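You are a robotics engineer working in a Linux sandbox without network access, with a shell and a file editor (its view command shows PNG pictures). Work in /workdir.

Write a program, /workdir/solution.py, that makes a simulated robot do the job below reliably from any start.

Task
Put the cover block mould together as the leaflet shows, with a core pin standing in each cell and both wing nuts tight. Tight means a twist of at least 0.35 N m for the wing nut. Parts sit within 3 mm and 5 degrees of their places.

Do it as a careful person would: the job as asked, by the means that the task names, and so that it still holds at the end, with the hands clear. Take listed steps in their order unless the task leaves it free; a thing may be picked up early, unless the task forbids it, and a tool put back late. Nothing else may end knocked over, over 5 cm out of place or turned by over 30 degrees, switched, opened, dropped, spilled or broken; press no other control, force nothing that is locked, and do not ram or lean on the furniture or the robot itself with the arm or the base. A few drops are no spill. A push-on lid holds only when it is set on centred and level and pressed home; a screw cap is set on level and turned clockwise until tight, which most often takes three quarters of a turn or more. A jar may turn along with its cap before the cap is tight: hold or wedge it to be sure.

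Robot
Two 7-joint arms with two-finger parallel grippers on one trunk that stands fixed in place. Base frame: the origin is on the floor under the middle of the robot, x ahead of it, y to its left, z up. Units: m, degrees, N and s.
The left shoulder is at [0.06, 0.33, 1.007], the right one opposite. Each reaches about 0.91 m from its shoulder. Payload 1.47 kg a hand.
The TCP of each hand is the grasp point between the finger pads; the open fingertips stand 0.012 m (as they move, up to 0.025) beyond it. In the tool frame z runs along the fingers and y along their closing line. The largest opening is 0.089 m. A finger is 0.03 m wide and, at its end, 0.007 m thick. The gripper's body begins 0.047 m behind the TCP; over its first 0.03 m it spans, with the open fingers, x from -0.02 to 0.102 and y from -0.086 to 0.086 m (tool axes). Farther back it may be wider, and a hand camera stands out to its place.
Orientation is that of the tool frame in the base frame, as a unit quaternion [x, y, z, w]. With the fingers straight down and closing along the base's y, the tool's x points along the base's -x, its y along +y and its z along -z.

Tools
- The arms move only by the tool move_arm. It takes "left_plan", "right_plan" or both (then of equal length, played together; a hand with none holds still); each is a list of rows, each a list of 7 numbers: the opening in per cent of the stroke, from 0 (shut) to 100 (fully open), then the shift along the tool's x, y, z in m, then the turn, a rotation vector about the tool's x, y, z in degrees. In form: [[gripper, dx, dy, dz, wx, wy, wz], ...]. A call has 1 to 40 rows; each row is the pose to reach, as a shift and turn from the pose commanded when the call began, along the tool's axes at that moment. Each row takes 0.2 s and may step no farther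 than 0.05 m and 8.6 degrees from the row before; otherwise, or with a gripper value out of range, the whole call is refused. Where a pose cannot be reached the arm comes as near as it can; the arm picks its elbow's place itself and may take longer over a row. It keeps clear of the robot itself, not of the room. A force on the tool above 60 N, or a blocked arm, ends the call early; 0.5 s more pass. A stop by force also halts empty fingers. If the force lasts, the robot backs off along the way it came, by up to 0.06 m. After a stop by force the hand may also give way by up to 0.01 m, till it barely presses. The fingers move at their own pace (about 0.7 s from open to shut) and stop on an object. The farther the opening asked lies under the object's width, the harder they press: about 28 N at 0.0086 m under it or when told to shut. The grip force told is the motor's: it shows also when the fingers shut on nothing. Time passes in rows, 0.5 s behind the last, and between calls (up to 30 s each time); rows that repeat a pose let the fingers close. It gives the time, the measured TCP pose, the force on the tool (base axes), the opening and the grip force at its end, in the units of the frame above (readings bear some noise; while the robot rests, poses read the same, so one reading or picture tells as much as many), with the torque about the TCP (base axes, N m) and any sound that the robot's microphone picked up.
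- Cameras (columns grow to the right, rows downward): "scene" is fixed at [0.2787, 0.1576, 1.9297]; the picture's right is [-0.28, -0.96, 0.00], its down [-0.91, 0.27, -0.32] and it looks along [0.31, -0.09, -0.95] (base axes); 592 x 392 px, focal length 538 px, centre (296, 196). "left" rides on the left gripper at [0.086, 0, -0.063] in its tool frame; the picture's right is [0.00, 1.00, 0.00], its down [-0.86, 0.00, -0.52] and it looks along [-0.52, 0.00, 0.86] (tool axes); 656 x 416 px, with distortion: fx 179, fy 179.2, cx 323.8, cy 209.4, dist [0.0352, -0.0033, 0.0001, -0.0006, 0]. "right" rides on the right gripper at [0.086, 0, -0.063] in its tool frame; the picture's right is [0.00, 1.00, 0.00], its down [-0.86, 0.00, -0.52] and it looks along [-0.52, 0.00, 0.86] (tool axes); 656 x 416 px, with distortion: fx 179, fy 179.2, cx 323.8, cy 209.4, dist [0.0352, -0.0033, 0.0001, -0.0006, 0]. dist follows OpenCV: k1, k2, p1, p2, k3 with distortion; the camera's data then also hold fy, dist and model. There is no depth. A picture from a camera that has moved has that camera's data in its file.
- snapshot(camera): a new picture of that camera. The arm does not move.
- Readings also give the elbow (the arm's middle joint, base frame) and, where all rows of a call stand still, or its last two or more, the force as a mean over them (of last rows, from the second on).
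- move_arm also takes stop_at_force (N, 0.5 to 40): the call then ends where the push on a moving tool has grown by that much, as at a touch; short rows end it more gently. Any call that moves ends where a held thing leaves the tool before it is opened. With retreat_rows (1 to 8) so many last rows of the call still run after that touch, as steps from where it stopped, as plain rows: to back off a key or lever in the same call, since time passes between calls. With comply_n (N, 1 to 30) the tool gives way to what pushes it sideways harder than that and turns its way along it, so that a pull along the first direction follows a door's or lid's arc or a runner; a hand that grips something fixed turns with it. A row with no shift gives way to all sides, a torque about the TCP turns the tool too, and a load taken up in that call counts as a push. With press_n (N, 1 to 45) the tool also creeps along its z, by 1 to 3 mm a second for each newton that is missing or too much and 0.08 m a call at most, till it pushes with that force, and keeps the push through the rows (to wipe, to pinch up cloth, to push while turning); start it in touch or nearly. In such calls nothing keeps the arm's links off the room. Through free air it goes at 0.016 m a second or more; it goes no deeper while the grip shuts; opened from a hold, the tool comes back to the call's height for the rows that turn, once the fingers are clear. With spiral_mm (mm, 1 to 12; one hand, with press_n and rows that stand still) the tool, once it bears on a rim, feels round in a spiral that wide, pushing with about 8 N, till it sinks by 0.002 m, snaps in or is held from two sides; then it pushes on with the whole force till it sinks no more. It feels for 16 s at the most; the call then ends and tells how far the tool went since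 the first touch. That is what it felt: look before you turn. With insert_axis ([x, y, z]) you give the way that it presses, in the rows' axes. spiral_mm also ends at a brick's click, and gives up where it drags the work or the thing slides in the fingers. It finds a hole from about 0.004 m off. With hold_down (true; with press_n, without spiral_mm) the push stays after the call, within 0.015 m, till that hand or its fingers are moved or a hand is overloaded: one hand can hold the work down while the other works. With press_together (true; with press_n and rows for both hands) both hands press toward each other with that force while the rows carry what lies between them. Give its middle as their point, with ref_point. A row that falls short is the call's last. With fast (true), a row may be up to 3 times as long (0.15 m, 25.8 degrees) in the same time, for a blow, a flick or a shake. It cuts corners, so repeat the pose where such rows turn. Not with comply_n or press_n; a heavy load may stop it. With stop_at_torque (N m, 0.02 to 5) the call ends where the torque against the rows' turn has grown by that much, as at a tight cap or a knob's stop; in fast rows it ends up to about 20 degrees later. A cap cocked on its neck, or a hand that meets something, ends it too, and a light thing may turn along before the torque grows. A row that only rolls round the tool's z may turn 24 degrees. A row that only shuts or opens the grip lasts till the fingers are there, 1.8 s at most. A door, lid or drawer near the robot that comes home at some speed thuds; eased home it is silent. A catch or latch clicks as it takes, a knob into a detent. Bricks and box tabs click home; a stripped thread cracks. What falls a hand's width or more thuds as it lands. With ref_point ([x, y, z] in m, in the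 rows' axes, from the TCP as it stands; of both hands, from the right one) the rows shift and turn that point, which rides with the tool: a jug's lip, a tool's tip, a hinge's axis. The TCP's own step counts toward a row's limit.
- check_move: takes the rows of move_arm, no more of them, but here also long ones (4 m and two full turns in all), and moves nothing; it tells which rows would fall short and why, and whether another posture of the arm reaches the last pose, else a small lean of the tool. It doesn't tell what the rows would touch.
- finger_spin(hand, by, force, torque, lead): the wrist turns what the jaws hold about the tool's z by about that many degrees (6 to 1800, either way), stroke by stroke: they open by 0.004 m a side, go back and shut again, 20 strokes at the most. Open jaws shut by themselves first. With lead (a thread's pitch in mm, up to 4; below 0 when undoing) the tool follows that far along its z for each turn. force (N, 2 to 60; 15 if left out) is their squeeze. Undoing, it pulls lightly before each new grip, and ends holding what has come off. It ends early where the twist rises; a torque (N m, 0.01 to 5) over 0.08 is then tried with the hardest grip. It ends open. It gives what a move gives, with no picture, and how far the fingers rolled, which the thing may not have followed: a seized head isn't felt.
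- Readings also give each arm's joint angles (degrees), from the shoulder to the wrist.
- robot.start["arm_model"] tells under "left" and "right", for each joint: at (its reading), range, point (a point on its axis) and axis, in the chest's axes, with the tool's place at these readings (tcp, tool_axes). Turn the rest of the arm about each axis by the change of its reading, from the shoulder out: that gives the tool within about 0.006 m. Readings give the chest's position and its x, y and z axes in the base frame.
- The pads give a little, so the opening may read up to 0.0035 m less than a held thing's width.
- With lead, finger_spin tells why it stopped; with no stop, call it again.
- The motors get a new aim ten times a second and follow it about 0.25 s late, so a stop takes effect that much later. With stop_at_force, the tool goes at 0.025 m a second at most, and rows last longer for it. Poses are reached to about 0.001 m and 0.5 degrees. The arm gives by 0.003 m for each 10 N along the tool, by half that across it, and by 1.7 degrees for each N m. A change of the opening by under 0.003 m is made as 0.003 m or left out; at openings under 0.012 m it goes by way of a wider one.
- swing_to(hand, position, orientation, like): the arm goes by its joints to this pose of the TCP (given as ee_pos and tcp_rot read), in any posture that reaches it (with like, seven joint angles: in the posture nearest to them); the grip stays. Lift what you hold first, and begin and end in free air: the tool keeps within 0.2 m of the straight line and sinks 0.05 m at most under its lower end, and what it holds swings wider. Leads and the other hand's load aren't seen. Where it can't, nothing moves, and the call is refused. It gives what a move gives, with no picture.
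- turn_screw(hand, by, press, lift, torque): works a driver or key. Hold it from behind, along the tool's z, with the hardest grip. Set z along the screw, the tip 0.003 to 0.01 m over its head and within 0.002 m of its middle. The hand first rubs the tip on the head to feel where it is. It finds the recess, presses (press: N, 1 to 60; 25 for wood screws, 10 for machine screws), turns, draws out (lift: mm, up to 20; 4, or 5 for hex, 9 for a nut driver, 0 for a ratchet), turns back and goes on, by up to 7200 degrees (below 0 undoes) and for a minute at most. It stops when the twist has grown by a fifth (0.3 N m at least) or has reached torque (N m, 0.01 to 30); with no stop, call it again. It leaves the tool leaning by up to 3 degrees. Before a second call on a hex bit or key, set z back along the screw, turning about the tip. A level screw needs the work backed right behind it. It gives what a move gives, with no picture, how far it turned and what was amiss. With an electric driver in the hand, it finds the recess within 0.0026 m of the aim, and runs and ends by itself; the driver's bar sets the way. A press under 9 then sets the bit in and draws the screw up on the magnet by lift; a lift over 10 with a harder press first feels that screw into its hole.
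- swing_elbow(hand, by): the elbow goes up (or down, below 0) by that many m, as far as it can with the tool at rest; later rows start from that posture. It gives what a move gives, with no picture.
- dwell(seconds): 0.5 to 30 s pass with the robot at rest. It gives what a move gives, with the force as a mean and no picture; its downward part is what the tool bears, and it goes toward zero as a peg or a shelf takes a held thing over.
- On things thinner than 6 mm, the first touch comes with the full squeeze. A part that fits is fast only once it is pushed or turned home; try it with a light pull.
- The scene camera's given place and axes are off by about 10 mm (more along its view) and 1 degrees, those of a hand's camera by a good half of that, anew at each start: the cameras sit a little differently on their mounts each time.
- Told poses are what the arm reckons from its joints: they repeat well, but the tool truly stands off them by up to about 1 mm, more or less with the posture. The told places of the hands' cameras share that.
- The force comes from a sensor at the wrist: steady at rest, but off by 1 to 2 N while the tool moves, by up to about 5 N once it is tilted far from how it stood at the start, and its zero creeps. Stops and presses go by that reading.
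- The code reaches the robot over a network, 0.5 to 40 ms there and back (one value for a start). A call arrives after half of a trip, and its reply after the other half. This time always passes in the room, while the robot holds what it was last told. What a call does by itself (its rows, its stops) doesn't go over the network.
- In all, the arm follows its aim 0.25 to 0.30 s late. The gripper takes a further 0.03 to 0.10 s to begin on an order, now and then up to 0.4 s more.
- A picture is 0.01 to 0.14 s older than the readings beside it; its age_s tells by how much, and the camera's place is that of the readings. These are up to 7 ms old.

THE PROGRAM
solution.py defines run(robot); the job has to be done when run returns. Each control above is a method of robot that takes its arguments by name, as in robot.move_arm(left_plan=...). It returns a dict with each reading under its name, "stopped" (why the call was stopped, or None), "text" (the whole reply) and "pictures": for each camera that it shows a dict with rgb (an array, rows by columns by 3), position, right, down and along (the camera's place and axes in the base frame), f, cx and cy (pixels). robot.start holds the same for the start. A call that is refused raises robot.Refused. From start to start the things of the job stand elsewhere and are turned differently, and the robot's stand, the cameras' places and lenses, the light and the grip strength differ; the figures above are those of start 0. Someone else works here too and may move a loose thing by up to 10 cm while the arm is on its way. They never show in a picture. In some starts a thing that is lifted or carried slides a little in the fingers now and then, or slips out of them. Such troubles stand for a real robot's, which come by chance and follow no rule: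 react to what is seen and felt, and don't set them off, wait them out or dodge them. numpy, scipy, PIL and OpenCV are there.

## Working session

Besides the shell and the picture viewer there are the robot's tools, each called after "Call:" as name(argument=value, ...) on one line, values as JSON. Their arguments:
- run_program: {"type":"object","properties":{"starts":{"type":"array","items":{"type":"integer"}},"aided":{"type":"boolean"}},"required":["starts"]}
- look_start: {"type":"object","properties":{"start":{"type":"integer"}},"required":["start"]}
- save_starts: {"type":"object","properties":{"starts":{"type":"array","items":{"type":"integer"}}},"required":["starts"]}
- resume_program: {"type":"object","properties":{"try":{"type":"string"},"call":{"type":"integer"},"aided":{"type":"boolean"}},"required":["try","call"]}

Start 0 reads:
time_s: 0.0
left_ee_pos: [0.3614, 0.1518, 1.1129]
left_tcp_rot: [-0.002, 1.0, 0.0, -0.001]
left_force: [0.0, 0.0, 0.0]
left_moment: [0.0, 0.0, 0.0]
left_finger_gap: 0.0887
left_gripper_force: 0.1
left_joint angles: [63.7, -27.0, -24.5, 115.9, -10.8, 89.1, -138.0]
left_elbow: [0.0392, 0.4211, 1.29]
right_ee_pos: [0.2627, -0.5423, 1.0909]
right_tcp_rot: [0.0, 1.0, 0.0, 0.0]
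right_force: [0.0, 0.0, 0.0]
right_moment: [0.0, 0.0, 0.0]
right_finger_gap: 0.0887
right_gripper_force: 0.1
right_joint angles: [-41.6, -35.7, -3.2, 128.2, -1.9, 87.5, 135.9]
right_elbow: [-0.038, -0.2471, 1.2749]
chest position: [-0.0001, -0.0003, 1.0069]
chest axes: [[1.0, 0.0001, 0.0], [-0.0001, 1.0, 0.0], [0.0, 0.0, 1.0]]
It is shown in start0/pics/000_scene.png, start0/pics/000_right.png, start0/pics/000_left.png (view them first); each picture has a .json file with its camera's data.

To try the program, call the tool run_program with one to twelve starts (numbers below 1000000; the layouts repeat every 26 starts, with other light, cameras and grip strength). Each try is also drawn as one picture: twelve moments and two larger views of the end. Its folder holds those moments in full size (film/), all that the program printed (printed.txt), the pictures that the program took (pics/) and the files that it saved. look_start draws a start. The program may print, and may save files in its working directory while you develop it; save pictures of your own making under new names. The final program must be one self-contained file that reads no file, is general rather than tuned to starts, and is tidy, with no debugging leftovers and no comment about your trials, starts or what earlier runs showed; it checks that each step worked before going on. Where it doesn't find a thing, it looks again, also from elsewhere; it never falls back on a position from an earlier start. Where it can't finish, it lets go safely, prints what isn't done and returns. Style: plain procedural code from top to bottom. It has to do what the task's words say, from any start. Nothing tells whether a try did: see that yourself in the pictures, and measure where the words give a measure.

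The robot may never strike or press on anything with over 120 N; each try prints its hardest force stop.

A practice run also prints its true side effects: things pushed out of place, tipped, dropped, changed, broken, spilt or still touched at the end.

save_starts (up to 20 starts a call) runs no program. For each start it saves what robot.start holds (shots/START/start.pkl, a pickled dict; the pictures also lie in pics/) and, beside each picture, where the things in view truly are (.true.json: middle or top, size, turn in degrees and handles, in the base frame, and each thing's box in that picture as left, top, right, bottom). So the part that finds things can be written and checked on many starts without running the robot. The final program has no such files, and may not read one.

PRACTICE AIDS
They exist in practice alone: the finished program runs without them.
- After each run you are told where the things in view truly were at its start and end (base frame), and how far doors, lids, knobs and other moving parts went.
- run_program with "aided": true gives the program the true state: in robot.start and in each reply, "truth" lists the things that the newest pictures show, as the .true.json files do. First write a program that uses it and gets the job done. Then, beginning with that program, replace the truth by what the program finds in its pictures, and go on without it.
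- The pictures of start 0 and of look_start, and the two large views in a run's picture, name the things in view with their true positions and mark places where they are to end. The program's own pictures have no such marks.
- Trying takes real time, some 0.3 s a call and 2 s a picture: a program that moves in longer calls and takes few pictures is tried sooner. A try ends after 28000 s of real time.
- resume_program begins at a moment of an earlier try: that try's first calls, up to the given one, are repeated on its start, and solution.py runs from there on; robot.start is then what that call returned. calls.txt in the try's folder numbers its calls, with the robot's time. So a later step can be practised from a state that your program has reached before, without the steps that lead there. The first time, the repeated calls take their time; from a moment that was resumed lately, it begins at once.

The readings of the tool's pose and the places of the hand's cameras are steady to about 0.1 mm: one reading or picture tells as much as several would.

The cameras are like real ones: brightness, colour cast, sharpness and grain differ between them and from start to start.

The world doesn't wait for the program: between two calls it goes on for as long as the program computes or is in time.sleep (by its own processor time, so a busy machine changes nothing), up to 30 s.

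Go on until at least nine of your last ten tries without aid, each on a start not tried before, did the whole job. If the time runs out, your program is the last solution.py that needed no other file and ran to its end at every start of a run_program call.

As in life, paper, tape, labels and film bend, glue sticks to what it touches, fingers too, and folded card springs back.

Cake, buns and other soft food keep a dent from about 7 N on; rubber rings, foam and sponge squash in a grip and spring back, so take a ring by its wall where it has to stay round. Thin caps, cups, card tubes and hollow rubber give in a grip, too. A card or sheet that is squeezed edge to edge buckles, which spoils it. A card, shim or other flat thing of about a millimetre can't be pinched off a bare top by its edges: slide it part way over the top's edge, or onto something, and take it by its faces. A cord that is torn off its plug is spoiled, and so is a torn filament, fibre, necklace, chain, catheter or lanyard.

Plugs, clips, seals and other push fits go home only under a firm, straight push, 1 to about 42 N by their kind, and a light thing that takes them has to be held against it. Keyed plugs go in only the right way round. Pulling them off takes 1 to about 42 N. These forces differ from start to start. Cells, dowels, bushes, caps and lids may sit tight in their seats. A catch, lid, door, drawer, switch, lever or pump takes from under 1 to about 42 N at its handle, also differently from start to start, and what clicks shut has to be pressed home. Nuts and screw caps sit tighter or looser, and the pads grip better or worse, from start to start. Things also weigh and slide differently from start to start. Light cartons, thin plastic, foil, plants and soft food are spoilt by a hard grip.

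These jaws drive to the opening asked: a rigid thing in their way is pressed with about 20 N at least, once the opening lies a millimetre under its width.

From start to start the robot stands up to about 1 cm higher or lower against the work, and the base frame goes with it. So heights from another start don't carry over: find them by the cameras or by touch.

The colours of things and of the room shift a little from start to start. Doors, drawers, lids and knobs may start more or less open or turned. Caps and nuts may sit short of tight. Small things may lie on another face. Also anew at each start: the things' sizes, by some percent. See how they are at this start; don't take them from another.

```bash
cd /workdir; ls -laR . | head -50; cat start0/pics/*.json
```

```text
.:
total 16
drwxr-xr-x  4 agent agent 4096 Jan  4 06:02 .
drwxr-xr-x 22 root  root  4096 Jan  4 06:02 ..
drwxr-xr-x  2 agent agent 4096 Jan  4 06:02 pics
drwxr-xr-x  3 agent agent 4096 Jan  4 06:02 start0

./pics:
total 8
drwxr-xr-x 2 agent agent 4096 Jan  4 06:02 .
drwxr-xr-x 4 agent agent 4096 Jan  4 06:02 ..

./start0:
total 12
drwxr-xr-x 3 agent agent 4096 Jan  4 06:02 .
drwxr-xr-x 4 agent agent 4096 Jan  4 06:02 ..
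drwxr-xr-x 2 agent agent 4096 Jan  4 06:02 pics

./start0/pics:
total 1024
drwxr-xr-x 2 agent agent   4096 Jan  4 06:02 .
drwxr-xr-x 3 agent agent   4096 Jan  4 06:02 ..
-rw-r--r-- 1 agent agent    273 Jan  1  1970 000_left.json
-rw-r--r-- 1 agent agent 339856 Jan  1  1970 000_left.png
-rw-r--r-- 1 agent agent    272 Jan  1  1970 000_right.json
-rw-r--r-- 1 agent agent 349817 Jan  1  1970 000_right.png
-rw-r--r-- 1 agent agent    197 Jan  1  1970 000_scene.json
-rw-r--r-- 1 agent agent 333618 Jan  1  1970 000_scene.png
{"position": [0.2773, 0.1517, 1.1761], "right": [-0.0031, 1.0, 0.0006], "down": [0.8569, 0.0023, 0.5155], "along": [0.5155, 0.002, -0.8569], "f": 179.0, "cx": 323.8, "cy": 209.4, "fy": 179.2, "dist": [0.0352, -0.0033, 0.0001, -0.0006, 0], "model": "radial", "age_s": 0.032}{"position": [0.177, -0.5431, 1.1541], "right": [-0.0006, 1.0, 0.0005], "down": [0.8559, 0.0003, 0.517], "along": [0.517, 0.0007, -0.8559], "f": 179.0, "cx": 323.8, "cy": 209.4, "fy": 179.2, "dist": [0.0352, -0.0033, 0.0001, -0.0006, 0], "model": "radial", "age_s": 0.043}{"position": [0.2787, 0.1576, 1.9297], "right": [-0.2819, -0.9594, 0.0], "down": [-0.908, 0.2668, -0.323], "along": [0.3099, -0.0911, -0.9464], "f": 538.5, "cx": 296.0, "cy": 196.0, "age_s": 0.046}
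```

View /workdir/start0/pics/000_scene.png

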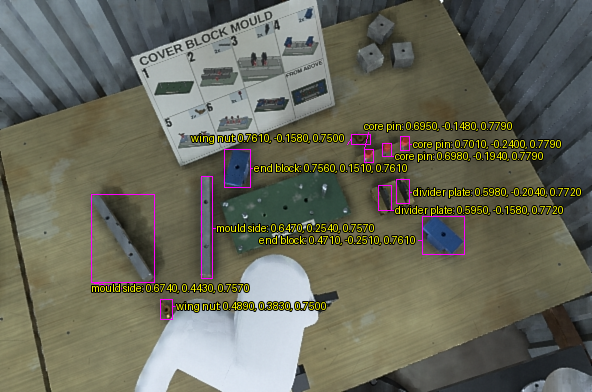

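View /workdir/start0/pics/000_right.png

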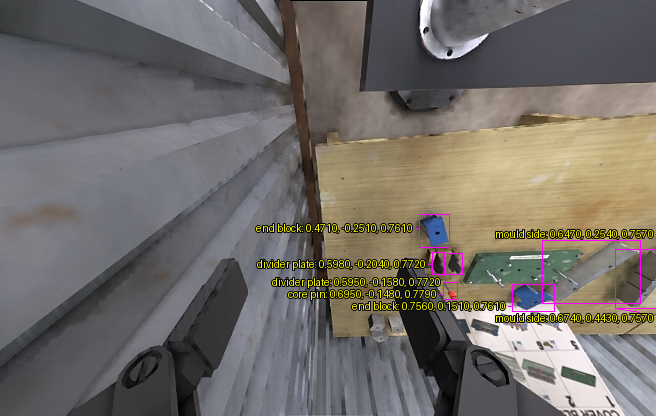

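View /workdir/start0/pics/000_left.png

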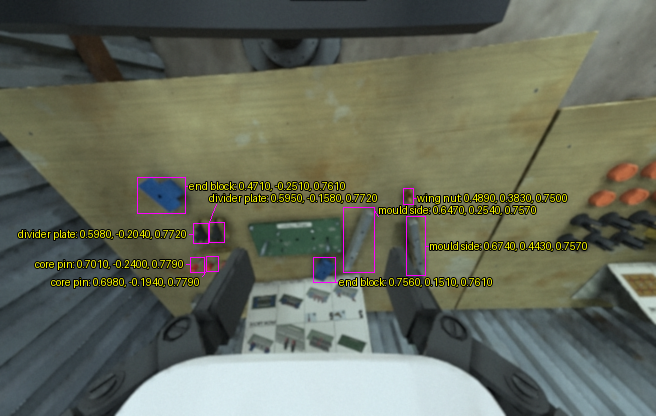

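Call:
save_starts(starts=[0,1,2,3,4,5,6,7,8,9,10,11,12])

```text
shots/0: start.pkl, pics/000_scene.true.json, pics/000_right.true.json, pics/000_left.true.json
shots/1: start.pkl, pics/000_scene.true.json, pics/000_right.true.json, pics/000_left.true.json
shots/2: start.pkl, pics/000_scene.true.json, pics/000_right.true.json, pics/000_left.true.json
shots/3: start.pkl, pics/000_scene.true.json, pics/000_right.true.json, pics/000_left.true.json
shots/4: start.pkl, pics/000_scene.true.json, pics/000_right.true.json, pics/000_left.true.json
shots/5: start.pkl, pics/000_scene.true.json, pics/000_right.true.json, pics/000_left.true.json
shots/6: start.pkl, pics/000_scene.true.json, pics/000_right.true.json, pics/000_left.true.json
shots/7: start.pkl, pics/000_scene.true.json, pics/000_right.true.json, pics/000_left.true.json
shots/8: start.pkl, pics/000_scene.true.json, pics/000_right.true.json, pics/000_left.true.json
shots/9: start.pkl, pics/000_scene.true.json, pics/000_right.true.json, pics/000_left.true.json
shots/10: start.pkl, pics/000_scene.true.json, pics/000_right.true.json, pics/000_left.true.json
shots/11: start.pkl, pics/000_scene.true.json, pics/000_right.true.json, pics/000_left.true.json
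shots/12: start.pkl, pics/000_scene.true.json, pics/000_right.true.json, pics/000_left.true.json
```

Call:
look_start(start=1)

```text
time_s: 0.0
left_ee_pos: [0.3621, 0.1483, 1.0925]
left_tcp_rot: [0.001, 1.0, 0.0, 0.0]
left_force: [0.0, 0.0, 0.0]
left_moment: [0.0, 0.0, 0.0]
left_finger_gap: 0.0887
left_gripper_force: 0.0
left_joint angles: [49.9, -25.1, -14.5, 119.7, -6.1, 84.8, -142.8]
left_elbow: [0.019, 0.3979, 1.2939]
right_ee_pos: [0.2652, -0.5398, 1.1133]
right_tcp_rot: [0.0, 1.0, 0.0, 0.0]
right_force: [0.0, 0.0, 0.0]
right_moment: [0.0, 0.0, 0.0]
right_finger_gap: 0.0887
right_gripper_force: 0.1
right_joint angles: [-40.4, -34.8, -3.4, 123.9, -2.0, 90.9, 136.7]
right_elbow: [-0.0371, -0.2521, 1.277]
chest position: [-0.0002, -0.0, 1.0071]
chest axes: [[1.0, 0.0, 0.0], [0.0, 1.0, 0.0], [0.0, 0.0, 1.0]]
pictures: runs/002_start1/pics/000_scene.png, runs/002_start1/pics/000_right.png, runs/002_start1/pics/000_left.png
```

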